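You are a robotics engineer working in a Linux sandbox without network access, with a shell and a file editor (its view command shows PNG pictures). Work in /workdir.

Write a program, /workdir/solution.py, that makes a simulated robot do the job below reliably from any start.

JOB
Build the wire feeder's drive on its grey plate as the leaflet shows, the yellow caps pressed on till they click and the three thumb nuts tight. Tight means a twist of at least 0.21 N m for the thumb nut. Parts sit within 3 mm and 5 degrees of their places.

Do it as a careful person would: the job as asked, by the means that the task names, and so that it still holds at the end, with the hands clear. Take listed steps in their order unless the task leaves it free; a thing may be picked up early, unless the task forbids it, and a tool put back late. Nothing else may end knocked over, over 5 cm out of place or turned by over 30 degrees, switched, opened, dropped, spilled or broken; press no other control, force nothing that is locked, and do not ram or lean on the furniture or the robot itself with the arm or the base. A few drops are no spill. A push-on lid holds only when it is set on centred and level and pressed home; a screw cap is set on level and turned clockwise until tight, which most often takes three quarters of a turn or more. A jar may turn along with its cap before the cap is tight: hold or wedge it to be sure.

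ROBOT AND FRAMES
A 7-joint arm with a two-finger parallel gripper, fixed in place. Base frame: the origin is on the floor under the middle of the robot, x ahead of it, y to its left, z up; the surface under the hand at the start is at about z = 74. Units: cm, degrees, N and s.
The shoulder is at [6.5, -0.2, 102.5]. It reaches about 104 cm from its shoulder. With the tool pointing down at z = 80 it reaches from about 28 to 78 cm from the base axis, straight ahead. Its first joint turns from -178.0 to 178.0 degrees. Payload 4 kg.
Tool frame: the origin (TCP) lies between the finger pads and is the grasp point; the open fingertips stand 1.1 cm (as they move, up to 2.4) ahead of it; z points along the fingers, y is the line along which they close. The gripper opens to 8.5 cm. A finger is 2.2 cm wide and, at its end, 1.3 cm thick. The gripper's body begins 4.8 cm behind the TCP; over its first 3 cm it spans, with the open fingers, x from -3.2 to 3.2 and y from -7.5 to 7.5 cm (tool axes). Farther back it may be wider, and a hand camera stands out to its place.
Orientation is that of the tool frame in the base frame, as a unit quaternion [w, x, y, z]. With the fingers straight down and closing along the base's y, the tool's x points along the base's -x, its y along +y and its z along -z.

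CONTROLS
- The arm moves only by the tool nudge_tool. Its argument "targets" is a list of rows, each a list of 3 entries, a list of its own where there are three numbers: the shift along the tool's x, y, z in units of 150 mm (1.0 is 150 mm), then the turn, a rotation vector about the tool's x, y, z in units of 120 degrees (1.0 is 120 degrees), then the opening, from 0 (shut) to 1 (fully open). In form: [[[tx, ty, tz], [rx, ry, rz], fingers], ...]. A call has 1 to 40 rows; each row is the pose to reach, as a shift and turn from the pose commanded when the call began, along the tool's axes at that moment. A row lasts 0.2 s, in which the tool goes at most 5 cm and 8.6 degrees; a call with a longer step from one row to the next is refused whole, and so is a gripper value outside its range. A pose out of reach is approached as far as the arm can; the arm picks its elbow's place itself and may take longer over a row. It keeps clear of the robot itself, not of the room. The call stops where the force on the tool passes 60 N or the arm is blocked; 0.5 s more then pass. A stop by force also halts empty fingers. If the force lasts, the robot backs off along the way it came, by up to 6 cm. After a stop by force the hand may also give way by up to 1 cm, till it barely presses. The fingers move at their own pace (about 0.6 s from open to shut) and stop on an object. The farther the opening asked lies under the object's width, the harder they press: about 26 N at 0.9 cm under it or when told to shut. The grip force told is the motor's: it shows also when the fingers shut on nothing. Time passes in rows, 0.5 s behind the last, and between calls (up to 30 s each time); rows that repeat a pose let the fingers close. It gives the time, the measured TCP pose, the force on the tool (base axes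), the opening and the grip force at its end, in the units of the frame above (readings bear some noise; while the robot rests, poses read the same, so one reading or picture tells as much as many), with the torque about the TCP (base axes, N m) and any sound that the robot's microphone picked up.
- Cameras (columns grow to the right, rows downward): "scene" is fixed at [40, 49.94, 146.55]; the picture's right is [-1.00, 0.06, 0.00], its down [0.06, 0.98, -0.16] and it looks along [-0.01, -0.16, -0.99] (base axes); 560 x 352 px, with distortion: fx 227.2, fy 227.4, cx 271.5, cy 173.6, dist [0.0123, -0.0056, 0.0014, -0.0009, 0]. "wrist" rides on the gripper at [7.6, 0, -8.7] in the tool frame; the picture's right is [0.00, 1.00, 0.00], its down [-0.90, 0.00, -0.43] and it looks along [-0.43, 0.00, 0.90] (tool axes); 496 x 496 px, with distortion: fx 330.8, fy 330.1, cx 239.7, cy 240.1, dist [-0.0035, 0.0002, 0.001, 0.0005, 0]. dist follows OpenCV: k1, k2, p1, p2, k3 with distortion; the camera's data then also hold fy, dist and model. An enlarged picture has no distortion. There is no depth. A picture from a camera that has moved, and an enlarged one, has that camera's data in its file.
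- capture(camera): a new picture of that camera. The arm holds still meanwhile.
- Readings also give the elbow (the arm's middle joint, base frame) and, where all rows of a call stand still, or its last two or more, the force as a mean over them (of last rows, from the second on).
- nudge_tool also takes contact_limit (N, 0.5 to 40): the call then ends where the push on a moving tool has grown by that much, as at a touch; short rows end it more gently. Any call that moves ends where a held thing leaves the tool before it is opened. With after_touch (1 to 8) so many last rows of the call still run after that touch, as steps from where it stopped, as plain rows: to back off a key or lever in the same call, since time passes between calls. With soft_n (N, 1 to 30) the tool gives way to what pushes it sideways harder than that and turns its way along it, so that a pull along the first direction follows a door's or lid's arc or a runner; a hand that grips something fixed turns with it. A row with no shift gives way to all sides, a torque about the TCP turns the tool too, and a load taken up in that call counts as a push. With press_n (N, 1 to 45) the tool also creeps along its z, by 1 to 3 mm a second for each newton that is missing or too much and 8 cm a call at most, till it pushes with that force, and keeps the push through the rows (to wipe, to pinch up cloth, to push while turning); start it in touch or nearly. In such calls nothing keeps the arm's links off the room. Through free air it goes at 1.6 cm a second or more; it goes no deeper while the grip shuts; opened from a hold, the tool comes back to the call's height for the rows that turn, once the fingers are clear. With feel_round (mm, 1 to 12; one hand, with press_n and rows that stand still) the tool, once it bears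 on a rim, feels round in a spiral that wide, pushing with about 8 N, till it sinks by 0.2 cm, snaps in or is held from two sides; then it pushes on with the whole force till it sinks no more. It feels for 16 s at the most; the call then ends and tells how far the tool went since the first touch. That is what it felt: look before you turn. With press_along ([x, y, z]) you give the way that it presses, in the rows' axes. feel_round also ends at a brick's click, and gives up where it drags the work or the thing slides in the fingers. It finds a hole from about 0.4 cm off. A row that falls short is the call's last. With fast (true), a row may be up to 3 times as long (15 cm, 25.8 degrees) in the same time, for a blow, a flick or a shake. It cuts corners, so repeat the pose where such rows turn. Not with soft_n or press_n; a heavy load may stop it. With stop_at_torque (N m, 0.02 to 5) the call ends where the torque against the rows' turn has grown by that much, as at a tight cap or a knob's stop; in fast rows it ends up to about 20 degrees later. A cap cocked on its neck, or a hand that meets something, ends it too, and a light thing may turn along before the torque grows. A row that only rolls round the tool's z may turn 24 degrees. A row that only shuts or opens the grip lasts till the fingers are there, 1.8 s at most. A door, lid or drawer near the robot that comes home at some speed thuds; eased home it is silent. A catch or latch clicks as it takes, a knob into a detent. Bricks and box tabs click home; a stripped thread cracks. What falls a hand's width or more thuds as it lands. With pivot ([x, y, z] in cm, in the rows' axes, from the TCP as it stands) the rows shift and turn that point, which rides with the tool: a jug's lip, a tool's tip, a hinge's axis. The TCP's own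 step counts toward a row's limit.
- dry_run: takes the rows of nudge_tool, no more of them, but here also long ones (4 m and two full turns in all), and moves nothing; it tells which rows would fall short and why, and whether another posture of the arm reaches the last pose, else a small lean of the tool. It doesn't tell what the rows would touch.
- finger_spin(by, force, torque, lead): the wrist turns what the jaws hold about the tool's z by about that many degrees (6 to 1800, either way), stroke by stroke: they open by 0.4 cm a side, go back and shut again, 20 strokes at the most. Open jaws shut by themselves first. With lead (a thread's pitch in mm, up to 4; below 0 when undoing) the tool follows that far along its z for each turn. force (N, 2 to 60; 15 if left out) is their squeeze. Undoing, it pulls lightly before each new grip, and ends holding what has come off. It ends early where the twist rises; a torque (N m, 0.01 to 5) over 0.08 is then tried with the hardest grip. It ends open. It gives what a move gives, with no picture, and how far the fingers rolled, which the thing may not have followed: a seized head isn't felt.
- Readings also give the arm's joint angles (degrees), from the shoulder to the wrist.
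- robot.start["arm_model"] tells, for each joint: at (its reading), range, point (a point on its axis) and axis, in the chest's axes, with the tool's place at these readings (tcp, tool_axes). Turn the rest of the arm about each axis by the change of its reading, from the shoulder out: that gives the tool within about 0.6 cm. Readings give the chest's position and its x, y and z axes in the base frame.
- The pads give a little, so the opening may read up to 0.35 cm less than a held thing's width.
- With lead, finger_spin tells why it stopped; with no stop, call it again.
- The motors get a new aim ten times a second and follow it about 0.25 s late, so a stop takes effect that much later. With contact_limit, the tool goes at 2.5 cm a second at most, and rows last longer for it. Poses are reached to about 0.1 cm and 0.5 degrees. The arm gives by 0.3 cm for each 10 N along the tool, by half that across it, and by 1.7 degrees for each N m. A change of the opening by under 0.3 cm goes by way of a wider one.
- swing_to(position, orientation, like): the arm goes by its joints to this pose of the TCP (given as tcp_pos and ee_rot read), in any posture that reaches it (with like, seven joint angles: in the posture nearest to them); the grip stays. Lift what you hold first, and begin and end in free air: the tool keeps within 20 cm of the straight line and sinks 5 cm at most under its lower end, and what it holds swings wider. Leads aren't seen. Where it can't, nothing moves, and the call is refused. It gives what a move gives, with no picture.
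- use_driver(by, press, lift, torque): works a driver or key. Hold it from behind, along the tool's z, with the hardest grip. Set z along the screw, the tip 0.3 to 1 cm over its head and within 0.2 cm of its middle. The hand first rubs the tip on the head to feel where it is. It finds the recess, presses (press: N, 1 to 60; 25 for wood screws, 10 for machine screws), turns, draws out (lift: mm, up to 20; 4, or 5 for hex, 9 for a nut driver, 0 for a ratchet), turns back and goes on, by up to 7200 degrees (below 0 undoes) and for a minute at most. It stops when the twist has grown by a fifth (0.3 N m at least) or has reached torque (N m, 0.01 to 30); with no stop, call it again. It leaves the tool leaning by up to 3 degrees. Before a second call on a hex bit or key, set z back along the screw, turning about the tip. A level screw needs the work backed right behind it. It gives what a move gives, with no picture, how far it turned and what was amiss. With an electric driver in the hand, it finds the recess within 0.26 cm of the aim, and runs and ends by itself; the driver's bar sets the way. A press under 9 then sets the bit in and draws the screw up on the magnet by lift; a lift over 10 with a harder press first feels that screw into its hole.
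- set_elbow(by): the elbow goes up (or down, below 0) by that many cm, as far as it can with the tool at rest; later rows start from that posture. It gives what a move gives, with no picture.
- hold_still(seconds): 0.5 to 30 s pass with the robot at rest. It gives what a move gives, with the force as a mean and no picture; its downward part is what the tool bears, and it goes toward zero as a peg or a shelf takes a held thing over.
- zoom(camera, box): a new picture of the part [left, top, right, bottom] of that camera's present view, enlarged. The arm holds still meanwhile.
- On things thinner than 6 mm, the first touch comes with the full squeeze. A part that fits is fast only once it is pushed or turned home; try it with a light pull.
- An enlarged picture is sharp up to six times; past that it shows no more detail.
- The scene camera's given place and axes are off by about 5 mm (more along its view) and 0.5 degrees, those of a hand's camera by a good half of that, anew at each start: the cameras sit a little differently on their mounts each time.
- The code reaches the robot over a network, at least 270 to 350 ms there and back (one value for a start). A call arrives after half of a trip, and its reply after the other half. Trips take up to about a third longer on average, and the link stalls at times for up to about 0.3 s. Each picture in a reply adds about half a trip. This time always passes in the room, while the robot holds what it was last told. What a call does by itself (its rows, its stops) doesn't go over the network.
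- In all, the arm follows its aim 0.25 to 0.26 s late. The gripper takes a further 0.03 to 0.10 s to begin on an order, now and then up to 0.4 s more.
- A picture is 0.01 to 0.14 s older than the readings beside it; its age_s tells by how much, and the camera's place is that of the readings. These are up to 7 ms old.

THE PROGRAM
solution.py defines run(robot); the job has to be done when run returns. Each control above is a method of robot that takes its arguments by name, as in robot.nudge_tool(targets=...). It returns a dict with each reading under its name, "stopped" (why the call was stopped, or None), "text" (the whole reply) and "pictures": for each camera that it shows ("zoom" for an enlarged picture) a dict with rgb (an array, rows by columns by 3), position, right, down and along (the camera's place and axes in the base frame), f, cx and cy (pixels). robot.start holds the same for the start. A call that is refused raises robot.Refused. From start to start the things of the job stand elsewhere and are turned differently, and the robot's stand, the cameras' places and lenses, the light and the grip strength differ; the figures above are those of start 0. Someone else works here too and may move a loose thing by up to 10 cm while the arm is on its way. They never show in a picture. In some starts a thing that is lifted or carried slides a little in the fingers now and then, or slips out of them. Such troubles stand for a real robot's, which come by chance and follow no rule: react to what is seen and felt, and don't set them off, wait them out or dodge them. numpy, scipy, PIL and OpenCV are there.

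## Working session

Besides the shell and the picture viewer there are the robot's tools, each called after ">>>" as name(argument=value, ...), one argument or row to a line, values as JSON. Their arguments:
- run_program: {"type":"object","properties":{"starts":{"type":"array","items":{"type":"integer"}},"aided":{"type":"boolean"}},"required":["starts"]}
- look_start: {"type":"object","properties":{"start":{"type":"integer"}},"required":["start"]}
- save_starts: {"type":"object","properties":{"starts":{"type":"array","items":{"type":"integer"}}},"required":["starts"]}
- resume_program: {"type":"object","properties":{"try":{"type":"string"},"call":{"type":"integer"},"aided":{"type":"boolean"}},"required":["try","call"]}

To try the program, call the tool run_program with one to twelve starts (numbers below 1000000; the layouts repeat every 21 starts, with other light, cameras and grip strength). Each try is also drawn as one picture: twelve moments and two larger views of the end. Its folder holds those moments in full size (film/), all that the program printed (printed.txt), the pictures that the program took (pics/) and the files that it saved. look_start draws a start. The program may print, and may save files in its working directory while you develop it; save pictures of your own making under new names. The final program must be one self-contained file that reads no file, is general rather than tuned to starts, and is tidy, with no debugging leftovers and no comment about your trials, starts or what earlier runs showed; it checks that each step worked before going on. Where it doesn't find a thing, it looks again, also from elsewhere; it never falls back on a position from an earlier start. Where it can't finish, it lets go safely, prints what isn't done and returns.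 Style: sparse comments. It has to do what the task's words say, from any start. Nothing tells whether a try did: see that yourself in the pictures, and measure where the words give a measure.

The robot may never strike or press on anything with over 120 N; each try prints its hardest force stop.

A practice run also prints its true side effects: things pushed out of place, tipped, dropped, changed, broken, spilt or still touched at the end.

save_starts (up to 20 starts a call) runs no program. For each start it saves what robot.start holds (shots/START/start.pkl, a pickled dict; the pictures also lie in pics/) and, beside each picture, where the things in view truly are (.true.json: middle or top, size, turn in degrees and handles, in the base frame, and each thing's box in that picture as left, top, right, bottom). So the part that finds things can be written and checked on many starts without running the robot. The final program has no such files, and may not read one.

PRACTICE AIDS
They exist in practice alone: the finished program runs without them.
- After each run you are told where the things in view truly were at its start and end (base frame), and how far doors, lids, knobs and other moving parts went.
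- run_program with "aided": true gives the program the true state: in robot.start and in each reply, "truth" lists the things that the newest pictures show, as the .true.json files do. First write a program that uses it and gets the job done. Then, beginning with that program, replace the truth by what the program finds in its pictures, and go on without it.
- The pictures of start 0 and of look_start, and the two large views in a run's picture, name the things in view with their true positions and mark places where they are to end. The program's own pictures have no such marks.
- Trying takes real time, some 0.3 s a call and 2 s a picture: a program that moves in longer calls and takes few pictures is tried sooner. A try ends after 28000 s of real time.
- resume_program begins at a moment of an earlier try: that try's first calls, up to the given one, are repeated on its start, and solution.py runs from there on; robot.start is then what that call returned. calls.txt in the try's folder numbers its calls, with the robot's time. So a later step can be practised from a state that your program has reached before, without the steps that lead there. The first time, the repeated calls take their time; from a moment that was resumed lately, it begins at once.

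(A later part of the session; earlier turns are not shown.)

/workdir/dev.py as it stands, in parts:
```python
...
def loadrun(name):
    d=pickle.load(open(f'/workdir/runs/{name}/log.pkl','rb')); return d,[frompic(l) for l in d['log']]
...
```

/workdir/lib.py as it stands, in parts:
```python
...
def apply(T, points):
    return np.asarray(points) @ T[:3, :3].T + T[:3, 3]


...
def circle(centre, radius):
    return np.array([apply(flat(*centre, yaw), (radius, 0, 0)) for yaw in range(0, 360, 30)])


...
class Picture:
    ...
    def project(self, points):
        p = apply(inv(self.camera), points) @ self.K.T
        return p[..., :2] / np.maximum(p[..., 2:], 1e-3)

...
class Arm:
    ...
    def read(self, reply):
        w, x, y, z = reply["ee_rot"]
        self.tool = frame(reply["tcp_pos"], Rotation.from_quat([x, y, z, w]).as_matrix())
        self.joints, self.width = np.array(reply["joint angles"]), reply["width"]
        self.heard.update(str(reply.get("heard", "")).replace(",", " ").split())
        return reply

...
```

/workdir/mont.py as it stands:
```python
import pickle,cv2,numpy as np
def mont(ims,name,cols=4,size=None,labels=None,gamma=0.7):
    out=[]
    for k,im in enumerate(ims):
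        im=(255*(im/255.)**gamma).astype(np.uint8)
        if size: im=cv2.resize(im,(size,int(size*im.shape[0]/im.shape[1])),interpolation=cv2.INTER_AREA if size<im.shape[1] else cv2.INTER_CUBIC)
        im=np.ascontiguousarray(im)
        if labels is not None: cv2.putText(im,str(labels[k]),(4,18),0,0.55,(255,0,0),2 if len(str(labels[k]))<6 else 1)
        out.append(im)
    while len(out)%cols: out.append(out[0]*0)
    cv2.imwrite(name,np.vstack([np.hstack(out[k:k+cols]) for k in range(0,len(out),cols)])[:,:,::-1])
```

```bash
cd /workdir && cat src/e_arm.py src/f_cell.py src/g_plan.py
```

```text
# ---------------------------------------------------------------- the arm

MOUNT = frame((7.63, 0, -8.66), np.array([[0, 1, 0], [-0.9027, 0, -0.4303], [-0.4303, 0, 0.9027]]).T)
FULL_OPENING = 8.5


class Setback(Exception):
    """A step didn't work out; it may be tried again."""


class Dropped(Setback):
    """The part has left the fingers."""


def view_from(target, distance, yaw, lean):
    """The tool's pose at which the hand camera looks at target from that distance."""
    camera = tool_axes(yaw, lean) @ pose(turn=turn_of(MOUNT))
    return shifted(camera, target - distance * camera[:3, 2]) @ inv(MOUNT)


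class Arm:
    def __init__(self, robot):
        self.robot, self.kin = robot, Kinematics(robot.start)
        self.lens = robot.start["pictures"]["wrist"]
        self.heard = set()
        self.read(robot.start)
        self.aim, self.opening = self.tool, FULL_OPENING
        self.held = None    # its pose is in the tool frame
        self.offsets, self.bias, self.mount_error = [], np.zeros(6), np.eye(4)

    def read(self, reply):
        w, x, y, z = reply["ee_rot"]
        self.tool = frame(reply["tcp_pos"], Rotation.from_quat([x, y, z, w]).as_matrix())
        self.joints, self.width = np.array(reply["joint angles"]), reply["width"]
        self.heard.update(str(reply.get("heard", "")).replace(",", " ").split())
        return reply

    def settle(self, reply, goal):
        self.read(reply)
        arrived = not reply["stopped"] and norm((self.tool - goal)[:3, 3]) < 0.6
        self.aim = goal if arrived and norm(turn_of(inv(goal) @ self.tool)) < 2 else self.tool
        if self.held and (self.width < self.opening + 0.4 or "left the tool" in (reply["stopped"] or "")):
            name, self.held = self.held.kind.name, None
            raise Dropped(f"the {name} slipped out of the fingers")
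        return reply

    def targets(self, rows):
        """The (pose, opening) rows as the robot takes them; a turn runs on past half a turn without a jump."""
        found, last = [], np.zeros(3)
        for T, opening in rows:
            step = inv(self.aim) @ T
            turn = turn_of(step)
            last = min(turn, turn - 360 * unit(turn), key=lambda option: norm(option - last))
            found.append([(step[:3, 3] / 15).tolist(), (last / 120).tolist(), min(1.0, opening / FULL_OPENING)])
        return found

    def move(self, *goals, opening=None, pace=4.0, spin=8.2, rest=0, then=None, **options):
        """Straight lines through the goals, pace cm and spin degrees to a row; then is the opening to end with."""
        if opening is not None:
            self.opening = opening
        path = [self.aim]
        for goal in goals:
            at = path[-1]
            step = inv(at) @ goal
            n = max(1, math.ceil(norm(step[:3, 3]) / pace), math.ceil(norm(turn_of(step)) / spin))
            path += [blend(at, goal, k / n) for k in range(1, n + 1)]
        rows = [(T, self.opening) for T in path[1:] + path[-1:] * rest]
        if then is not None:
            rows, self.opening = rows + [(path[-1], then)], then
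        while True:
            piece = list(takewhile(lambda row: norm(turn_of(inv(self.aim) @ row[0])) < 170, rows[:40]))
            rows, end = rows[len(piece):], piece[-1][0]
            reply = self.settle(self.robot.nudge_tool(targets=self.targets(piece), **options), end)
            if not rows or self.aim is not end:
                return reply

    def grip(self, opening):
        return self.move(self.aim, opening=max(0.0, opening), rest=1)

    def can_follow(self, path):
        rows = [(T, self.opening) for T in path[::-math.ceil(len(path) / 40)][::-1]]
        return "fall short" not in self.robot.dry_run(targets=self.targets(rows))["text"]

    def raise_elbow(self):
        if abs(self.joints[2]) > 25:
            self.settle(self.robot.set_elbow(by=20), self.aim)

    def look(self, points=None):
        """An enlarged picture of the points, or of the whole view. Its camera data also refine the tool's pose."""
        size = self.lens["rgb"].shape[0]
        low, side = np.zeros(2), size
        if points is not None:
            p = apply(inv(self.tool @ MOUNT @ self.mount_error), points)
            uv = p[:, :2] / np.maximum(p[:, 2:], 1) * self.lens["f"] + (self.lens["cx"], self.lens["cy"])
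            uv = uv.clip(0, size)
            side = float(np.clip(np.ptp(uv, axis=0).max(), size / 6, size))
            low = ((uv.min(0) + uv.max(0) - side) / 2).clip(0, size - side)
        data = self.robot.zoom(camera="wrist", box=[*low.tolist(), *(low + side).tolist()])["pictures"]["zoom"]
        given, read = given_pose(data), self.tool @ MOUNT
        self.offsets.append(np.r_[(given - read)[:3, 3], turn_of(given @ inv(read))])
        picture = Picture(data, given, opening=self.width)
        self.correct(picture, given)
        if self.bias.any():
            self.aim = blend(self.aim, picture.tool, 0.5)
        return picture

    def correct(self, picture, given):
        camera = frame(given[:3, 3] - self.bias[:3], inv(pose(turn=self.bias[3:]))[:3, :3] @ given[:3, :3])
        picture.camera, picture.tool = camera @ self.mount_error, camera @ inv(MOUNT)

    def calibrate(self, pictures, plate):
        """Finds the camera data's offset from the readings, then the mount's error; returns the plate and match."""
        self.bias = np.mean(self.offsets, axis=0)
        for picture in pictures:
            self.correct(picture, picture.camera)
        plate, self.mount_error, match = fit_plate_and_mount(pictures, plate)
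        return plate, match
# ---------------------------------------------------------------- what is where

class Cell:
    """The plate, the leaflet and the parts, and ways for the hand between them."""

    def __init__(self, arm):
        self.arm, self.kin = arm, arm.kin
        self.plate = self.leaflet = self.wood = None
        self.loose, self.fitted = [], []
        self.fallen = set()     # kinds of which one may have been tipped over

    @property
    def table(self):
        return TABLE_HEIGHT if self.plate is None else self.plate[2, 3] - PLATE_HEIGHT

    def on_table(self, x, y):
        return apply(self.plate, (x, y, -PLATE_HEIGHT))

    def fixtures(self):
        found = [(PLATE, self.plate), (LEAFLET, self.leaflet)] + [(t.kind.shape, t.T) for t in self.fitted]
        return [(shape, T) for shape, T in found if T is not None]

    def obstacles(self, without=None):
        return self.fixtures() + [(t.kind.shape, t.T) for t in self.loose if t is not without]

    def covers(self, picture):
        held = self.arm.held
        return [picture.hand] + ([(held.kind.shape, picture.tool @ held.T)] if held else []) + self.fixtures()

    @staticmethod
    def gap(shape, T, obstacles):
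        """The least distance between a shape and the obstacles; at most 3."""
        least, middle = 3.0, apply(T, shape.middle)
        for other, place in obstacles:
            if norm(apply(place, other.middle) - middle) < shape.radius + other.radius + least:
                least = min(least, other.distance(apply(inv(place) @ T, shape.skin)))
        return least

    def clearance(self, tool, opening, obstacles, load=None):
        """The room left around the hand and what it carries; the wrist is held to a wider margin."""
        gaps = [self.gap(hand_shape(round(opening, 1)), tool, obstacles), self.gap(WRIST, tool, obstacles) - 0.5]
        return min(gaps + ([self.gap(load.kind.shape, tool @ load.T, obstacles)] if load else []))

    def route(self, goal):
        """Up, round the shoulder and down again, as low as clears everything."""
        ends = [self.kin.to_polar(T) for T in (self.arm.aim, goal)]
        change = np.abs(ends[1] - ends[0])
        count = math.ceil(max(change[0] / 3, change[1] / 3.5, (change[3:].sum() + change[0]) / 7.5, 1))
        obstacles = self.obstacles() + [(TABLE, pose(self.table * Z))]
        floor = min(ends[0][2], ends[1][2])
        for height, inward in ((h, i) for h in (0, 4, 8, 13, 18, 24, 32) for i in (0, 8, 16)):
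            path = []
            for share in np.linspace(0, 1, count + 1):
                polar = ends[0] + (ends[1] - ends[0]) * share
                polar[1] -= inward * math.sin(math.pi * share)
                polar[2] = max(polar[2], floor + height)
                path.append(self.kin.pulled_in(self.kin.from_polar(polar)))
            if all(self.kin.in_reach(T) and self.clearance(T, self.arm.opening, obstacles, self.arm.held) > 1.8 for T in path):
                if self.arm.can_follow(path + [goal]):
                    return path[:1] * 3 + path[1:] + path[-1:] * 2 + [goal]
        raise Setback("no clear way for the hand")

    def travel(self, goal):
        self.arm.move(*self.route(goal))
        if norm((self.arm.aim - goal)[:3, 3]) > 0.01:
            raise Setback("the arm didn't get there")
        self.arm.raise_elbow()

    def viewpoint(self, point, distance=44):
        """A reachable pose that shows the point in the upper half of the picture, as steeply as can be."""
        for lean in range(15, 65, 5):
            T = view_from(point, distance, self.kin.bearing(point), lean) @ pose((-4, 0, 0))
            if self.kin.solve(T) is not None and (self.plate is None or self.clearance(T, FULL_OPENING, self.fixtures()) > 2):
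                return T
        return None

    def locate_plate(self, scene):
        """Finds the plate, first where the scene camera shows it, else by looking round with the hand's."""
        top = TABLE_HEIGHT + PLATE_HEIGHT
        guess, _ = find_plate(scene, scene.locate([scene.K[:2, 2]], top)[0], top)
        around = [apply(flat(*self.kin.shoulder[:2], top, bearing), (45, 0, 0)) for bearing in (0, 35, 70, -35)]
        for point in [apply(guess, (0, 2, 0))] + around:
            T = view_from(point, 46, self.kin.bearing(point), 27)
            if self.kin.solve(T) is None:
                continue
            self.travel(T)
            picture = self.arm.look()
            plate, score = find_plate(picture, point, top)
            plate, match = fit([picture], PLATE, plate, (1, 1, 0.5, 0.01, 0.01, 3), 0.5, [picture.hand])
            if score > 0.5 and match > 0.6:
                self.plate = plate
                return picture
        raise Setback("the plate wasn't found")

    def set_up(self, scene):
        overview = self.locate_plate(scene)
        uv = overview.project([self.on_table(x, y) for x in range(-36, 37, 2) for y in range(-12, 22, 2) if abs(x) > 15])
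        u, v = uv[overview.inside(uv)].astype(int).T
        self.wood = np.median(overview.tones[v, u, :2][~overview.silhouette(*overview.hand)[v, u]], axis=0)
        leaflet, score = find_leaflet(overview, self.plate, self.wood)
        self.leaflet = leaflet if score > 0.4 else None
        pictures, ahead = [overview], heading(self.plate[:3, 1])
        corners = apply(self.plate, [(x, y, 0) for x in (-11.5, 11.5) for y in (-6.5, 8)])
        for x, yaw, lean in ((0, 0, 45), (-9, 0, 0), (0, 80, 0), (9, 0, 0), (0, -80, 0)):
            T = view_from(apply(self.plate, (x, 1, 0)), 25, ahead + yaw, lean)
            if self.kin.solve(T) is not None:
                self.travel(T)
                pictures.append(self.arm.look(corners))
        self.plate, match = self.arm.calibrate(pictures, self.plate)
        if match < 0.65:
            raise Setback("the plate's pose isn't certain")
        leaflet, score = find_leaflet(overview, self.plate, self.wood)
        self.leaflet = leaflet if score > 0.4 else None

    def scan(self):
        """Takes a picture, forgets the parts that have left their places and adds the new ones."""
        picture = self.arm.look()
        tones, wooden = table_tones(picture, self.wood)
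        covered = np.any([picture.silhouette(shape, T, 4) for shape, T in self.covers(picture)], axis=0)
        free = table_mask(wooden) & ~covered
        for thing in list(self.loose):
            shown = picture.silhouette(thing.kind.shape, thing.T)
            if picture.inside(picture.project(thing.middle), 10) and (shown & ~covered).sum() > 0.5 * shown.sum():
                if evidence_for(thing.kind, tones, wooden)[shown & ~covered].mean() < 0.1:
                    self.loose.remove(thing)
        near_hand = np.any([picture.silhouette(*cover, 7) for cover in self.covers(picture)[:2 if self.arm.held else 1]], axis=0)
        cut = near_hand | ~np.pad(np.ones(np.array(free.shape) - 6, bool), 3)
        pixels = picture.K[0, 0] / (picture.eye[2] - self.table)
        strange = grown(grown(wooden < 0.25, -1), 1) & free
        for thing in self.loose:
            strange &= ~picture.silhouette(thing.kind.shape, thing.T, 0.5 * pixels)
        for blob in blobs(strange, 1.0 * pixels ** 2):
            depth = cv2.distanceTransform(np.uint8(blob & strange), cv2.DIST_L2, 3)
            if (blob & cut).any() or depth.max() < 0.3 * pixels or blob.sum() > 120 * pixels ** 2:
                continue
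            point = picture.locate([cv2.minMaxLoc(depth)[3]], self.table + 1)[0] - Z
            close = self.arm.look(circle(point + Z, 8))
            thing = identify(close, point, self.wood, self.covers(close), self.fallen)
            if thing:
                self.loose = [t for t in self.loose if norm((t.middle - thing.middle)[:2]) > 1.8
                              and self.gap(thing.kind.shape, thing.T, [(t.kind.shape, t.T)]) > -0.15]
                self.loose.append(thing)
                strange &= ~picture.silhouette(thing.kind.shape, thing.T, 0.5 * pixels)
        return picture

    def search(self, wanted, near=None):
        """Looks over the table, starting near a point if given, until wanted() holds."""
        spots = [(-36, 14), (-36, -6), (0, -10), (0, 17), (36, -6), (36, 14), (20, 24), (-20, 24), (-48, 28), (48, 28),
                 (18, 2), (-18, 2), (-52, 0), (52, 0)]
        points = [self.on_table(*spot) for spot in spots]
        if near is not None:
            points = [near] + sorted(points, key=lambda point: norm(point - near))
        for point in points:
            if wanted():
                break
            view = self.viewpoint(point)
            if view is not None:
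                self.travel(view)
                self.scan()
        return wanted()
# ---------------------------------------------------------------- grasps

STAND_OFF = 9.0
RELEASE = 0.6


def pinch_grasps(thing, pinch, axis, approach, height):
    """(merit, grasp) for a few places of the pads that clear the table, both now and when the part is set down."""
    shape, tip = thing.kind.shape, finger_tip(pinch.width)
    R = np.c_[np.cross(axis, approach), axis, approach]
    patch, skin, centre = pinch.patch @ R, shape.skin @ R, shape.centre_of_mass @ R
    low, high, y = patch.min(0), patch.max(0), patch[0, 1]
    x, z = (m.ravel() for m in np.meshgrid(np.arange(low[0] - 0.6, high[0] + 0.7, 0.2), np.arange(low[2] + 0.4, high[2] + 1.3, 0.1)))

    def under_pads(points, margin):
        depth = z[:, None] - points[:, 2]
        return (np.abs(x[:, None] - points[:, 0]) < 1.1 + margin) & (depth > -margin) & (depth < 3.5 + 30 * max(0, margin))

    covered = pinch.size * under_pads(patch, -0.15).mean(1)
    blocked = under_pads(skin[np.abs(np.abs(skin[:, 1] - y) - pinch.width / 2 - 1.05) < 0.9], 0.15).any(1)
    ups = np.vstack([thing.T[2, :3], shape.rests]) @ R
    floors = np.r_[-height, (shape.corners @ shape.rests.T).min(0)]
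    origins = np.c_[x, np.full_like(x, y), z - tip]
    lowest = np.minimum((hand_shape(round(pinch.width, 1)).corners @ ups.T).min(0) - 0.3 * np.abs(ups[:, 1]),
                        (WRIST.corners @ ups.T).min(0) - 1.0)
    leans = np.degrees(np.arccos(np.clip(-ups[:, 2], -1, 1)))
    clear = (origins @ ups.T + lowest - floors > 0.2) & (leans < 62) & (np.abs(ups[:, 1]) < 0.6)
    costs = 0.012 * leans + np.abs(ups[:, 1])
    merits = (np.minimum(covered, 1.2) - 0.15 * np.hypot(x - centre[0], y - centre[1]) - 0.02 * z - costs[0])[:, None]
    merits = np.where(clear[:, 1:] & (clear[:, 0] & ~blocked & (covered > 0.5))[:, None],
                      merits + 0.02 * low[2] + 4 * shape.rests[:, 2] - costs[1:], -np.inf)
    for best in {np.argmax(merits + bias[:, None]) for bias in (0 * x, x, -x, -2 * z)}:
        n, rest = divmod(best, len(shape.rests))
        if merits[n, rest] > -np.inf:
            yield merits[n, rest], Grasp(pinch.width, frame(R @ origins[n], R), rest=shape.rests[rest])


class Planner:
    def __init__(self, cell):
        self.cell, self.kin = cell, cell.kin

    def twist(self, T):
        return abs(self.kin.to_polar(T)[5])

    def room(self, tool, opening, obstacles, way, load=None):
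        """The least room around the hand as it comes and goes along way, or below zero where it can't reach."""
        if self.twist(tool) > 150 or not all(self.kin.in_reach(shifted(tool, way * k)) for k in (0, STAND_OFF)):
            return -1.0
        least = 3.0
        for k in (0, 1.5, 3.5, 6, STAND_OFF):
            T = shifted(tool, way * k)
            least = min(least, self.cell.clearance(T, opening, obstacles))
            if load and k and least > 0:
                least = min(least, 0.3 + self.cell.gap(load.kind.shape, T @ load.T, obstacles))
            if least < 0:
                break
        return least

    def seating(self, step, hold, width):
        """The part's pose in its place, turned so that the hand has the most room, and that turn's merit."""
        obstacles, best = self.cell.obstacles(), (None, -np.inf)
        for yaw in np.arange(0, 360, step.kind.period or 10):
            place = self.cell.plate @ step.place @ flat(0, 0, 0, yaw)
            room = self.room(place @ hold, width + RELEASE, obstacles, Z)
            merit = min(room, 0.45) - 0.001 * self.twist(place @ hold)
            if room > 0.12 and merit > best[1]:
                best = place, merit
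        return best

    def workable(self, thing, ranked):
        """Those of the (merit, grasp) pairs for which the hand has room where the part lies."""
        obstacles = self.cell.obstacles(without=thing)
        for merit, grasp in ranked:
            tool = thing.T @ grasp.hold
            load = Thing(thing.kind, inv(grasp.hold)) if thing.middle[2] < self.cell.table + 5 else None
            for opening in (min(FULL_OPENING, grasp.width + 1.6), grasp.width + 0.7):
                room = self.room(tool, opening, obstacles, -tool[:3, 2], load)
                if room > 0.22 and self.cell.clearance(tool, opening, [(thing.kind.shape, thing.T)]) > 0.08:
                    if self.kin.solve(tool) is not None:
                        yield merit + min(room, 1.0) + 0.5 * (opening - grasp.width), replace(grasp, opening=opening)
                    break

    def fitting_grasp(self, thing, step):
        if thing.tilt > 8:
            return None
        ranked = [(-0.003 * self.twist(thing.T @ grasp.hold) - 0.5 * grasp.hold[2, 3], grasp) for grasp in thing.kind.grasps]
        ranked = [(merit + (3 * self.seating(step, grasp.hold, grasp.width)[1] if thing.kind.period else 0), grasp)
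                  for merit, grasp in self.workable(thing, ranked)]
        merit, grasp = max(ranked, key=lambda pair: pair[0], default=(-np.inf, None))
        return grasp if merit > -np.inf else None

    def moving_grasp(self, thing):
        """A grasp with which to set the part down elsewhere, as nearly upright as can be."""
        up, ranked = thing.T[2, :3], []
        for pinch in thing.kind.pinches:
            for axis in pinch.axes[np.abs(pinch.axes @ up) < 0.6]:
                for lean in range(-60, 61, 10):
                    approach = apply(pose(turn=axis * lean), unit(axis * (axis @ up) - up))
                    for merit, grasp in pinch_grasps(thing, pinch, axis, approach, thing.T[2, 3] - self.cell.table):
                        ranked.append((merit - 0.003 * self.twist(thing.T @ grasp.hold), grasp))
        ranked.sort(key=lambda pair: -pair[0])
        return max(islice(self.workable(thing, ranked), 15), key=lambda pair: pair[0], default=(0, None))[1]

    def promising(self, thing, step):
        """Whether the part could be fitted from where it lies, or at least turned more upright."""
        if thing.tilt < 1:
            return self.fitting_grasp(thing, step) is not None
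        grasp = self.moving_grasp(thing)
        return grasp is not None and between(grasp.rest, Z) < thing.tilt - 10

    def resting_place(self, step, rest):
        """A free place on the table where the held part can be set down with that side up and taken again."""
        cell, arm, held = self.cell, self.cell.arm, self.cell.arm.held
        obstacles, lying = cell.obstacles(), held.kind.shape.lying(rest)
        spots = [cell.on_table(side * x, y) for side in (-1, 1) for x in range(20, 46, 3) for y in range(-6, 22, 3)]
        spots.sort(key=lambda spot: norm(spot - arm.aim[:3, 3]) + 3 * abs(norm((spot - self.kin.shoulder)[:2]) - 53))
        possible = []
        for margin in (2.9, 1.5):
            for spot in spots:
                ahead = self.kin.bearing(spot) - heading((lying @ inv(held.T))[:3, 0])
                for yaw in (0, 45, -45, 90, -90, 135, -135):
                    thing = Thing(held.kind, flat(*spot, ahead + yaw) @ lying)
                    tool = thing.T @ inv(held.T)
                    if (cell.gap(thing.kind.shape, thing.T, obstacles) > margin and self.kin.solve(tool) is not None
                            and self.room(tool, arm.width + 1.2, obstacles, Z) > 0.8):
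                        if self.promising(thing, step):
                            return thing.T
                        possible.append(thing.T)
                        if len(possible) == 40:
                            return possible[0]
        if not possible:
            raise Setback("no room to set the part down")
        return possible[0]

    def sweep(self, tool, opening):
        """How far the hand can roll back and forth about the fingers."""
        obstacles = self.cell.obstacles()

        def free(turn):
            return self.room(tool @ pose(turn=(0, 0, turn)), opening, obstacles, Z) > 0.2

        return [side * 5 * len(list(takewhile(free, range(5 * side, 55 * side, 5 * side)))) for side in (-1, 1)]
```

```bash
cd /workdir && cat src/h_job.py tmp/dbg.py tmp/exp.py dev.py tmp/ev.py
```

```text
# ---------------------------------------------------------------- the job

PITCH = 0.1
TIGHT = 0.21


def note(*words):
    pass


class Fitter:
    def __init__(self, robot):
        self.arm = Arm(robot)
        self.cell = Cell(self.arm)
        self.plan = Planner(self.cell)
        self.slant = np.eye(4)      # what a free fit of the held part gets wrong

    def complete(self, kind):
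        """Whether all parts of this kind are accounted for."""
        known = self.cell.loose + self.cell.fitted
        return sum(thing.kind is kind for thing in known) >= sum(step.kind is kind for step in STEPS)

    def find(self, kind, near=None):
        cell = self.cell
        if not cell.search(lambda: self.complete(kind), near) and kind not in cell.fallen:
            cell.fallen.add(kind)
            cell.search(lambda: self.complete(kind), near)
        things = [thing for thing in cell.loose if thing.kind is kind]
        if not things:
            raise Setback(f"no {kind.name} was found")
        return min(things, key=lambda thing: norm(thing.middle - cell.plate[:3, 3]))

    def approach(self, step):
        """Brings the hand over a part for this step and checks its place; returns the part and the grasp."""
        cell, arm, near = self.cell, self.arm, None
        for _ in range(5):
            thing = self.find(step.kind, near)
            grasp = self.plan.fitting_grasp(thing, step) or self.plan.moving_grasp(thing)
            if grasp is None:
                raise Setback(f"the {step.kind.name} can't be grasped where it lies")
            note("grasp", step.kind.name, thing.T[:3, 3], round(thing.tilt), grasp.rest, grasp.width, grasp.opening, cell.kin.to_polar(thing.T @ grasp.hold))
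            arm.opening, near, planned = grasp.opening, thing.middle, thing.T
            cell.travel(backed(planned @ grasp.hold, STAND_OFF))
            picture = cell.scan()
            if thing not in cell.loose:
                continue
            match = refit(picture, thing, cell.covers(picture))
            note("close look", (thing.T - planned)[:3, 3], turn_of(inv(planned) @ thing.T), round(match, 2))
            tool = thing.T @ grasp.hold
            if match < 0.5:
                cell.loose.remove(thing)
                cell.scan()
            elif self.plan.room(tool, grasp.opening, cell.obstacles(thing), -tool[:3, 2]) > 0.12:
                return thing, grasp
        raise Setback(f"the {step.kind.name} wasn't where it was looked for")

    def pick(self, step):
        cell, arm = self.cell, self.arm
        thing, grasp = self.approach(step)
        tool = thing.T @ grasp.hold
        cell.loose.remove(thing)
        arm.move(backed(tool, 6.5))
        arm.move(tool, contact_limit=5)
        if norm((arm.tool - tool)[:3, 3]) < 0.4:
            arm.grip(grasp.width - 1.3)
            note("width", arm.width, grasp.width)
        if abs(arm.width - grasp.width) > 0.4:
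            arm.grip(grasp.opening)
            arm.move(backed(tool, STAND_OFF))
            raise Dropped(f"the fingers missed the {step.kind.name}")
        hold = inv(thing.T) @ arm.tool
        slide = (inv(grasp.hold) @ hold)[:3, 3] * (1, 0, 1)
        arm.held = Thing(thing.kind, inv(grasp.hold @ pose(slide)))
        self.feel_held(just_taken=True)
        arm.move(backed(tool, 1), backed(tool, STAND_OFF), pace=2)
        return grasp

    def feel_held(self, just_taken=False):
        """Finds how the part sits in the fingers."""
        arm, held, shape = self.arm, self.arm.held, self.arm.held.kind.shape
        picture = arm.look(apply(arm.tool @ held.T, shape.middle + 1.4 * (shape.corners - shape.middle)))
        guess, axes = picture.tool @ held.T, picture.tool[:3, :3]
        spin = 1 if held.kind.period else 0.01
        firm, match = fit([picture], shape, guess, (0.1, 0.05, 0.01, 0.1, 0.3, spin), 0.25, [picture.hand], axes)
        picture.log.update(kind=held.kind.name, guess=guess, T=firm)
        shift = (firm - guess)[:3, 3] @ axes
        if just_taken:
            free, other = fit([picture], shape, firm, (0.3, 0.05, 0.3, 0.5, 3, spin), 0.1, [picture.hand], axes)
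            self.slant, self.first_match = inv(free) @ firm, match
            note("first", shift, round(match, 2), "free", (free - firm)[:3, 3] @ axes, turn_of(free @ inv(firm)) @ axes, round(other, 2))
        elif norm(shift) > 0.07 or match < self.first_match - 0.25:
            starts = [guess @ inv(self.slant), firm] + [shifted(guess, z * axes[:, 2]) for z in (0.3, 0.6, 0.9)]
            fits = [fit([picture], shape, T, (0.3, 0.05, 0.3, 0.5, 4, spin), 0.4, [picture.hand], axes) for T in starts]
            free, other = max(fits, key=lambda pair: pair[1])
            note("SLID", shift, round(match, 2), round(self.first_match, 2), "free", (free @ self.slant - guess)[:3, 3] @ axes, turn_of(free @ self.slant @ inv(guess)) @ axes, round(other, 2))
            if other > match + 0.05:
                firm, match = free @ self.slant, other
        if match < 0.35:
            raise Setback(f"the {held.kind.name} has shifted in the fingers")
        held.T = inv(picture.tool) @ firm
        return picture.tool

    def set_down(self, step, rest):
        cell, arm = self.cell, self.arm
        for _ in range(3):
            place = self.plan.resting_place(step, rest)
            cell.travel(shifted(place @ inv(arm.held.T), 6 * Z))
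            cell.scan()
            if cell.gap(arm.held.kind.shape, place, cell.obstacles()) > 1:
                break
        try:
            self.feel_held()
        except Setback:
            cell.fallen.add(step.kind)
        tool = place @ inv(arm.held.T)
        if not arm.move(shifted(tool, 0.6 * Z), contact_limit=3)["stopped"]:
            arm.move(shifted(tool, -0.4 * Z), contact_limit=3, pace=0.2)
        cell.loose.append(Thing(arm.held.kind, place))
        arm.held = None
        arm.grip(arm.width + 1.2)
        arm.move(shifted(arm.aim, STAND_OFF * Z))

    def line_up(self, place):
        """The tool's pose at which the held part would be at place."""
        part = self.feel_held() @ self.arm.held.T
        off = inv(place) @ part
        note("off", off[:3, 3], turn_of(off))
        if not self.arm.held.kind.period:
            place = place @ flat(0, 0, 0, heading(off[:3, 0]))
        return place @ inv(self.arm.held.T)

    def insert(self, step):
        """Brings the held part down its pin or into its pocket; returns its pose and how far it stays above its seat."""
        cell, arm = self.cell, self.arm
        proud = {"nut": step.depth - 0.3, "cap": 0.6}.get(step.kind.name, 0.2)
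        place, _ = self.plan.seating(step, inv(arm.held.T), arm.width)
        if place is None:
            raise Setback(f"no room for the hand to fit the {step.kind.name}")
        seat = place @ inv(arm.held.T)
        cell.travel(shifted(seat, (step.depth + 2.5) * Z))
        for _ in range(3):
            for height in (1.5, 0.4):
                arm.move(shifted(seat, (step.depth + height) * Z), pace=0.4)
                seat = self.line_up(place)
                if self.plan.room(seat, arm.width + RELEASE, cell.obstacles(), Z) < 0.03:
                    raise Setback(f"the {step.kind.name} has shifted in the fingers")
            arm.move(shifted(seat, (step.depth + 0.15) * Z), shifted(seat, -0.3 * Z), contact_limit=5, pace=0.3)
            note("short", (arm.tool - seat)[:3, 3])
            if arm.tool[2, 3] - seat[2, 3] > proud:
                arm.move(arm.aim, rest=2, press_n=10, feel_round=3)
                note("FELT", (arm.tool - seat)[:3, 3])
            if arm.tool[2, 3] - seat[2, 3] < proud:
                return place, max(0.0, arm.tool[2, 3] - seat[2, 3])
        raise Setback(f"the {step.kind.name} didn't go on")

    def press_home(self):
        if "snap" not in self.arm.heard:
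            self.arm.move(self.arm.aim, rest=8, press_n=20)
        if "snap" not in self.arm.heard:
            raise Setback("the cap didn't click")

    def tighten(self, place, rise):
        """Runs a thumb nut down its thread stroke by stroke, then twists it tight."""
        arm, grasp = self.arm, KINDS["nut"].grasps[0]
        seat = shifted(tool_axes(heading(arm.aim[:3, 0])), apply(place, grasp.hold[:3, 3]))
        back, forth = self.plan.sweep(seat, grasp.width + RELEASE)
        note("sweep", back, forth, rise)

        def at(turn, height):
            return seat @ pose((0, 0, -height), (0, 0, turn))

        def regrip(squeeze):
            now = turn_of(inv(seat) @ arm.aim)[2]
            arm.move(at(now, rise), at(back, rise), opening=grasp.width + RELEASE, spin=22, rest=2, then=grasp.width - squeeze)

        arm.held, rolled = None, 0
        while rolled < 360 * 12:
            rolled, rise = rolled + forth - back, max(0.0, rise - PITCH * (forth - back) / 360)
            if arm.move(at(turn_of(inv(seat) @ arm.aim)[2], rise), at(forth, rise - 0.03), spin=22, stop_at_torque=0.12)["stopped"]:
                regrip(2.0)
                twists = [0.0]
                while np.mean(twists[-2:]) < TIGHT + 0.1 and len(twists) < (forth - back) / 3:
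                    twists.append(arm.move(arm.aim @ pose(turn=(0, 0, 3)), spin=1.5)["moment"][2])
                note("twists", rolled, rise, twists)
                if np.convolve(twists, (0.5, 0.5)).max() > TIGHT + 0.04:
                    return
            regrip(0.65)
        raise Setback("the nut didn't get tight")

    def let_go(self):
        arm = self.arm
        arm.held = None
        arm.grip(arm.width + RELEASE)
        arm.move(shifted(arm.aim, 3 * Z), shifted(arm.aim, 10 * Z), pace=2)

    def check(self, step, place):
        shape = step.kind.shape
        picture = self.arm.look(circle(apply(place, shape.middle), shape.radius + 1))
        T, match = fit([picture], shape, place, (0.1, 0.1, 0.3, 0.5, 0.5, 2), 0.3, self.cell.covers(picture))
        picture.log.update(kind=step.kind.name, guess=place, T=T, placed=True)
        off = inv(place) @ T
        note("placed", off[:3, 3], turn_of(off), round(match, 2))
        return match > 0.5 and np.abs(off[:3, 3]).max() < 0.3 and norm(turn_of(off)) < 4

    def attempt(self, step):
        arm = self.arm
        if arm.held:
            arm.move(shifted(arm.aim, 6 * Z), pace=2)
            up = (arm.tool @ arm.held.T)[2, :3]
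            self.set_down(step, max(step.kind.shape.rests, key=lambda rest: rest @ up))
        grasp = self.pick(step)
        if grasp.rest is not None:
            self.set_down(step, grasp.rest)
            return False
        arm.heard.clear()
        place, rise = self.insert(step)
        if step.kind.name == "cap":
            self.press_home()
        if step.kind.name == "nut":
            self.tighten(place, rise)
        self.let_go()
        self.check(step, place)
        self.cell.fitted.append(Thing(step.kind, place))
        return True

    def fit_part(self, step):
        arm, cell = self.arm, self.cell
        for _ in range(8):
            try:
                if self.attempt(step):
                    return
            except Dropped as setback:
                note("DROPPED", setback, arm.tool[:3, 3], apply(inv(cell.plate), arm.tool[:3, 3]))
                cell.fallen.add(step.kind)
                near = arm.tool[:3, 3] * (1, 1, 0) + cell.table * Z
                arm.move(shifted(arm.aim, 5 * Z), opening=FULL_OPENING)
                found = cell.search(lambda: self.complete(step.kind), near)
                note("TRUTH", found, [t for t in arm.robot.seen.values() if norm(np.array(t["centre"])[:2] - near[:2]) < 15 and NAMES.get(t["name"], t["name"]) in step.kind.name])
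                if not found:
                    return
            except Setback as setback:
                note("SETBACK", setback)
                if "found" in str(setback) or "grasped" in str(setback) or "clear way" in str(setback) and not arm.held:
                    return
import pickle, time, os
np.set_printoptions(precision=3, suppress=True, linewidth=200)
LOG = []
DEBUG = open('debug.txt', 'w')
def note(*w): print(*w, file=DEBUG, flush=True)
class Spy:
    def __init__(s, r): s.r = r; s.start = r.start; s.Refused = r.Refused; s.n = 0; s.truth = []; s.t = 0; s.seen = {}
    def __getattr__(s, n):
        def f(**k):
            r = getattr(s.r, n)(**k); s.n += 1; s.t = r.get('time', s.t)
            if r.get('truth'):
                s.truth = r['truth']
                for t in s.truth:
                    key = (t['name'], round(t['centre'][0] / 2), round(t['centre'][1] / 2))
                    s.seen.pop(key, None); s.seen[key] = dict(name=t['name'], centre=t['centre'], yaw=t.get('yaw'), tilt=t.get('tilt'), t=s.t)
            if n == 'dry_run':
                if 'short' in r['text']: note('   dry', r['text'][r['text'].find('(row'):][:130])
            elif n != 'zoom':
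                o = {a: (np.round(b, 2).tolist() if a != 'targets' else len(b)) for a, b in k.items()}
                note(f'   [{s.n} {s.t}] {n}', o, 'tcp', r['tcp_pos'], 'F', r['ft_force'], 'w', r['width'], 'q', np.round(r['joint angles']).astype(int).tolist(), 'STOP ' + str(r['stopped']).split('; the comm')[0] if r['stopped'] else '', {a: b for a, b in r.items() if a not in ('stopped', 'time', 'tcp_pos', 'ee_rot', 'ft_force', 'width', 'finger_force', 'joint angles', 'elbow', 'chest position', 'chest axes', 'pictures', 'text', 'truth', 'moment', "joints allow a turn about the tool's z of", 'mean force') and 'stopped in' not in a} or '')
            return r
        return f
_look = Arm.look
def look(self, points=None):
    p = _look(self, points)
    LOG.append(dict(n=self.robot.n, png=cv2.imencode('.png', p.rgb)[1], K=p.K, camera=p.camera, tool=p.tool, opening=p.opening, aim=self.aim, truth=self.robot.truth))
    p.log = LOG[-1]
    return p
Arm.look = look

def dump(c, robot):
    pickle.dump(dict(log=LOG, plate=c.plate, leaflet=c.leaflet, wood=c.wood, first=getattr(c, 'first', None), loose=[(t.kind.name, t.T) for t in c.loose], start={k: v for k, v in robot.start.items() if k != 'pictures'}), open('log.pkl', 'wb'))

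NAMES={'drive gear':'gear','brass pinion':'pinion','grooved drive roll':'drive roll','pivot bridge':'bridge','retaining cap':'cap','tension lever':'lever','thumb nut':'nut','pressure arm':'arm'}
def run(robot):
    robot = Spy(robot)
    f = Fitter(robot); c = f.cell
    sc = robot.start['pictures']['scene']
    try:
        c.set_up(Picture(sc, given_pose(sc)))
        note('plate', c.plate[:3, 3], turn_of(c.plate), f.arm.mount_error[:3, 3], turn_of(f.arm.mount_error))
        c.search(lambda: all(f.complete(k) for k in KINDS.values()))
        c.first = [(t.kind.name, t.T) for t in c.loose]
        note('survey', len(c.loose))
        for step in STEPS:
            note('=== STEP', step.kind.name, robot.t)
            f.fit_part(step)
    finally:
        dump(c, robot)
import sys; sys.path.insert(0,'/workdir')
import pickle, time
from lib import *
from mont import mont
np.set_printoptions(precision=3,suppress=True,linewidth=200)
def draw(p,shape,T,im=None,col=(0,255,0),scale=1):
    if im is None: im=cv2.resize(p.rgb,None,fx=scale,fy=scale,interpolation=cv2.INTER_CUBIC)
    pts,_=shape.edges(apply(inv(T),p.eye))
    for u,v in p.project(apply(T,pts)):
        if -50<=u<2000 and -50<=v<2000: cv2.circle(im,(int(((u+.5)*scale-.5)*16),int(((v+.5)*scale-.5)*16)),12,col,-1,cv2.LINE_AA,4)
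    return im
def topic(l):
    p=Picture(l['data'],l['camera'].copy(),l['tool'],l['width']); p.data,p.read=l['data'],l['read']; return p
def load9(s):
    d=pickle.load(open(f'/workdir/runs/009_start{s}/log.pkl','rb'))
    P0,E,bias=pickle.load(open('/workdir/tmp/cal.pkl','rb'))[s]
    pics=[]
    for l in d['log']:
        p=topic(l); c=given_pose(p.data); p.camera=frame(c[:3,3]-bias[:3],inv(pose(turn=bias[3:]))[:3,:3]@c[:3,:3]); p.tool=p.camera@inv(MOUNT); p.tag=l['tag']; p.truth=l['truth']; pics.append(p)
    P,E,m=fit_plate_and_mount([p for p in pics if p.tag!='part'],P0)
    for p in pics: p.camera=p.tool@MOUNT@E
    return P,pics
NAMES={'drive gear':'gear','brass pinion':'pinion','inlet guide':'inlet guide','centre guide':'centre guide','outlet guide':'outlet guide','grooved drive roll':'drive roll','pivot bridge':'bridge','pressure roll':'pressure roll','retaining cap':'cap','tension lever':'lever','thumb nut':'nut','pressure arm':'arm'}
def outline(im,mask,col=(0,255,0)):
    im=np.ascontiguousarray(im); cv2.drawContours(im,cv2.findContours(mask.astype(np.uint8),cv2.RETR_LIST,cv2.CHAIN_APPROX_NONE)[0],-1,col,1); return im
def frompic(l):
    rgb=cv2.imdecode(l['png'],cv2.IMREAD_UNCHANGED); K=l['K']
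    p=Picture(dict(rgb=rgb,f=K[0,0],cx=K[0,2],cy=K[1,2]),l['camera'],l['tool'],l['opening']); p.l=l; return p
def loadrun(name):
    d=pickle.load(open(f'/workdir/runs/{name}/log.pkl','rb')); return d,[frompic(l) for l in d['log']]
def show(name,ns,cols=4,size=330,out='tmp/a.png',overlay=True):
    d,pics=loadrun(name); ims=[];lab=[]
    for p in pics:
        n=p.l['n']
        if (ns[0]<=n<=ns[1]) if isinstance(ns,tuple) else n in ns:
            im=p.rgb
            if overlay and 'T' in p.l: im=draw(p,KINDS[p.l['kind']].shape,p.l['T'])
            ims.append(im); lab.append(str(n))
    mont(ims,out,cols=cols,size=size,labels=lab,gamma=0.8); return d,pics
import sys,re,glob
for d in sorted(glob.glob(f'runs/{sys.argv[1]}_start*')):
    print('##',d)
    step='';last=None
    for l in open(d+'/debug.txt'):
        l=l.rstrip()
        if l.startswith('==='): step=l[9:]
        elif l.startswith('survey') and '20' not in l: print('  ',l)
        elif l.startswith(('DROPPED','SETBACK','FELT','TRUTH')):
            if l.startswith('TRUTH'):
                ts=eval(l[l.find('['):]); l='  -> '+l[6:11]+' '+str([(t['centre'],t['tilt']) for t in ts if t['centre'][2]<83.5][-2:])
            if l!=last: print('  ',step,'|',l[:170])
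            last=l
        elif l.startswith('SLID'):
            v=[float(x) for x in re.findall(r'-?\d+\.\d*',l)]
            if max(map(abs,v[5:8]))>0.12 or max(map(abs,v[8:11]))>2: print('  ',step,'|',l[:170])
```

View /workdir/start0/pics/000_scene.png

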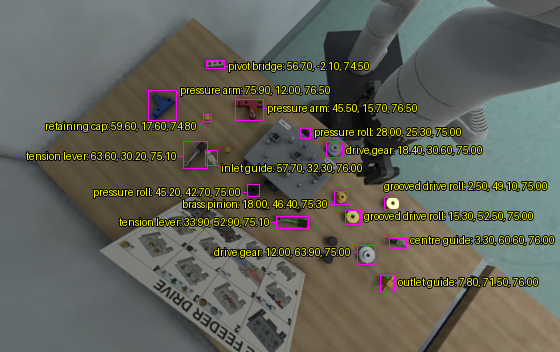

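```bash
cd /workdir && ls runs runs/018_start4 runs/018_start4/film shots | head -120; cat tmp/t9.py tmp/t11.py tmp/t12.py
```

```text
runs:
002_start1
003_start2
004_start2
005_start2
006_start2
007_start2
008_start2
009_start12
009_start15
009_start16
009_start2
009_start3
009_start6
009_start7
009_start8
010_start1
010_start16
010_start4
010_start7
011_start17
012_start2
012_start7
013_start2
014_start2
015_start2
016_start2
017_start16
017_start4
017_start7
018_start0
018_start10
018_start11
018_start13
018_start14
018_start16
018_start18
018_start4
018_start5
018_start9
019_start7

runs/018_start4:
calls.txt
debug.txt
film
film.png
log.pkl
pics
printed.txt
solution.py

runs/018_start4/film:
00_0s.png
01_55s.png
02_94s.png
03_162s.png
04_264s.png
05_419s.png
06_583s.png
07_825s.png
08_1021s.png
09_1260s.png
10_1479s.png
11_1759s.png

shots:
0
1
10
11
12
13
14
15
16
17
18
19
2
3
4
5
6
7
8
9
exec(open('/workdir/dev.py').read())
import types
for name in sys.argv[1:] or ('010_start7','010_start16','010_start1','010_start4'):
    d,pics=loadrun(name)
    arm=types.SimpleNamespace(kin=Kinematics(d['start']),aim=np.eye(4),held=None,width=0)
    c=Cell(arm); c.plate,c.leaflet=d['plate'],d['leaflet']; c.loose=[Thing(KINDS[k],T) for k,T in d.get('first') or d['loose']]
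    if name=='010_start1': del c.loose[14]
    pl=Planner(c); print(name)
    for step in STEPS:
        t0=time.time()
        th=min((t for t in c.loose if t.kind is step.kind),key=lambda t:norm(t.middle-c.plate[:3,3]))
        g=pl.fitting_grasp(th,step) or pl.moving_grasp(th)
        c.loose.remove(th)
        if g is None: print('  NO GRASP',step.kind.name,c.kin.to_polar(th.T)[:2],(inv(c.plate)@th.T)[:3,3]); continue
        s=''
        if g.rest is not None:
            arm.held=Thing(th.kind,inv(g.hold)); arm.width=g.width; arm.aim=th.T@g.hold; s='FETCH %s w%s %s'%(c.kin.to_polar(arm.aim).round(0),g.width,g.rest)
            th=Thing(th.kind,pl.resting_place(step,g.rest)); arm.held=None; g=pl.fitting_grasp(th,step); s+=' -> %s'%(inv(c.plate)@th.T)[:2,3]
            if g is None: print('  NO 2nd GRASP',step.kind.name,s); continue
        place,merit=pl.seating(step,g.hold,g.width)
        if name=='010_start7' or s or place is None: print('  ',step.kind.name,s,'seat',None if place is None else (round(heading((inv(c.plate)@place@g.hold)[:3,0])),round(pl.room(place@g.hold,g.width+RELEASE,c.obstacles(),Z),2)),round(time.time()-t0,1))
        c.fitted.append(Thing(step.kind,c.plate@step.place))
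exec(open('/workdir/dev.py').read())
import types
def cell_at(name,kind):
    d=pickle.load(open(f'/workdir/runs/{name}/log.pkl','rb'))
    arm=types.SimpleNamespace(kin=Kinematics(d['start']),aim=np.eye(4),held=None,width=0)
    c=Cell(arm); c.plate,c.leaflet=d['plate'],d['leaflet']; c.loose=[Thing(KINDS[k],T) for k,T in d['first']]
    for step in STEPS:
        if step.kind.name==kind: break
        c.loose.remove(min((t for t in c.loose if t.kind is step.kind),key=lambda t:norm(t.middle-c.plate[:3,3])))
        c.fitted.append(Thing(step.kind,c.plate@step.place))
    th=min((t for t in c.loose if t.kind is step.kind),key=lambda t:norm(t.middle-c.plate[:3,3]))
    return d,c,Planner(c),step,th
if __name__=='__main__':
  for name,kind in (('018_start0','pressure roll'),('018_start5','bridge'),('018_start13','bridge'),('018_start9','cap'),('018_start11','inlet guide')):
    d,c,pl,step,th=cell_at(name,kind)
    rel=inv(c.plate)@th.T
    print(name,kind,'plate frame',rel[:3,3],round(heading(rel[:3,0])),'polar',c.kin.to_polar(th.T)[:2],'plate polar',c.kin.to_polar(c.plate)[:2],[(t.kind.name,round(norm(t.middle-th.middle),1)) for t in c.loose if t is not th and norm(t.middle-th.middle)<12])
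    n=[0]; w=pl.workable
    def spy(thing,ranked):
        print('   candidates',len(ranked), 'widths',sorted({g.width for _,g in ranked})); return w(thing,ranked)
    pl.workable=spy
    g=pl.fitting_grasp(th,step) or pl.moving_grasp(th)
    if g: print('   ',g.width,g.opening,g.rest,c.kin.to_polar(th.T@g.hold))
exec(open('/workdir/tmp/t11.py').read().split("if __name__")[0])
d,c,pl,step,th=cell_at('018_start9','gear'); c.loose=[]
for step in STEPS:
    out=[]
    gs=step.kind.grasps if step.kind.period else step.kind.grasps[:1]
    for g in gs:
        rs=[]
        for yaw in np.arange(0,360,step.kind.period or 10):
            tool=c.plate@step.place@flat(0,0,0,yaw)@g.hold
            rs.append((min(c.clearance(shifted(tool,k*Z),g.width+RELEASE,c.obstacles()) for k in (0,1.5,3.5)),round(heading((inv(c.plate)@tool)[:3,0]))))
        rs.sort(reverse=True); out.append([(round(float(r),2),h) for r,h in rs[:5] if r>-0.2])
    print(step.kind.name,out)
    c.fitted.append(Thing(step.kind,c.plate@step.place))
```

```bash
cd /workdir && cat > tmp/t13.py <<'E'
exec(open('/workdir/dev.py').read())
ims=[];lab=[]
for run in ('018_start4','018_start10','018_start16'):
    d,pics=loadrun(run)
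    ps=[p for p in pics if p.l.get('kind')=='pressure roll']
    for p in (ps[1],ps[3]):
        im=np.clip((p.rgb/255.)**0.5*255,0,255).astype(np.uint8)
        ims.append(im); lab.append(run+' '+str(p.l['n']))
mont(ims,'tmp/a.png',cols=3,size=400,labels=lab,gamma=1)
E
python3 tmp/t13.py
```

```text
(no output)
```

View /workdir/tmp/a.png

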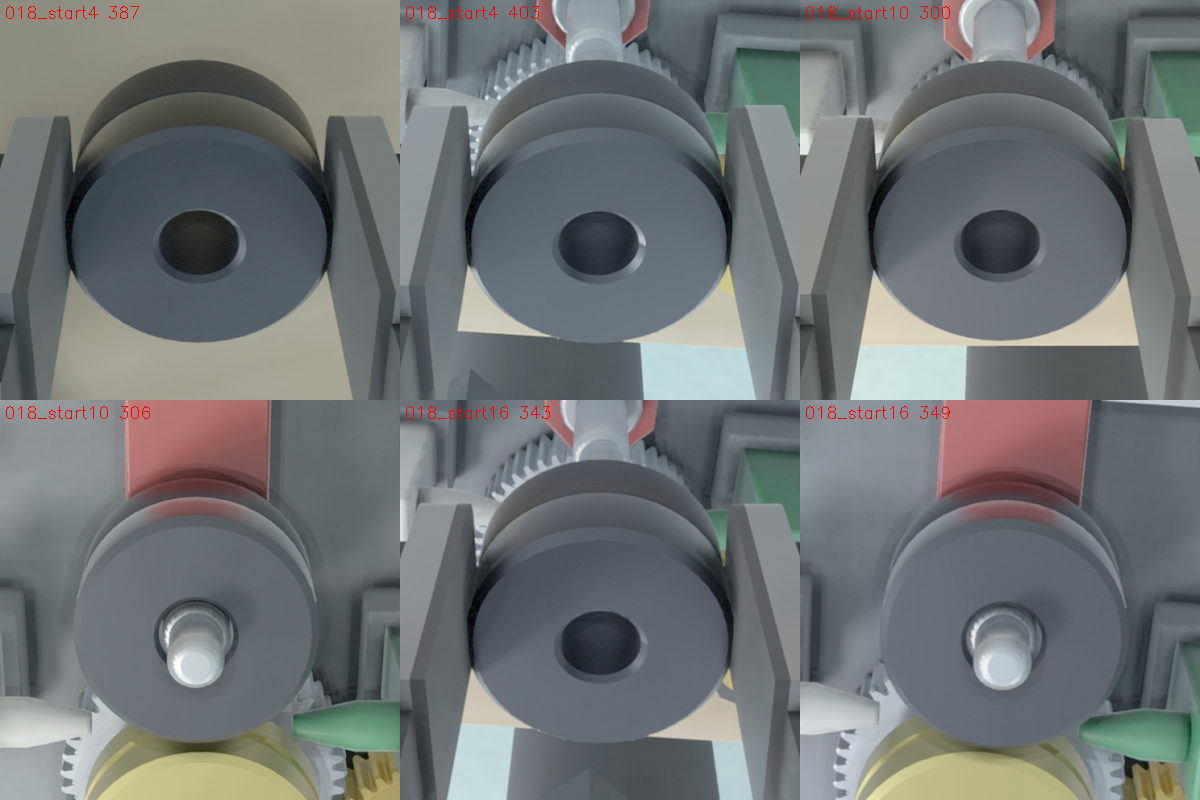

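```bash
cd /workdir && cat > tmp/t13.py <<'E'
exec(open('/workdir/dev.py').read())
ims=[];lab=[]
def ringov(p,T,rings,scale=2):
    im=cv2.resize(np.clip((p.rgb/255.)**0.5*255,0,255).astype(np.uint8),None,fx=scale,fy=scale,interpolation=cv2.INTER_CUBIC)
    for (r,h),col in zip(rings,[(0,255,0),(255,0,0),(0,255,255),(255,255,0),(255,0,255),(255,128,0),(255,255,255)]):
        a=np.radians(np.arange(0,360,8))
        for u,v in p.project(apply(T,np.c_[r*np.cos(a),r*np.sin(a),0*a+h])):
            cv2.circle(im,(int(((u+.5)*scale-.5)*16),int(((v+.5)*scale-.5)*16)),24,col,-1,cv2.LINE_AA,4)
    return im
d,pics=loadrun('018_start10')
ps=[p for p in pics if p.l.get('kind')=='pressure roll']
for p in (ps[0],ps[3]):
    ims.append(ringov(p,p.l['guess'],[(1.7,2.0),(1.8,1.9),(1.8,1.0),(1.8,0.1),(0.61,2.0),(0.53,1.92)])); lab.append(str(p.l['n']))
mont(ims,'tmp/a.png',cols=2,size=650,labels=lab,gamma=1)
E
python3 tmp/t13.py
```

```text
(no output)
```

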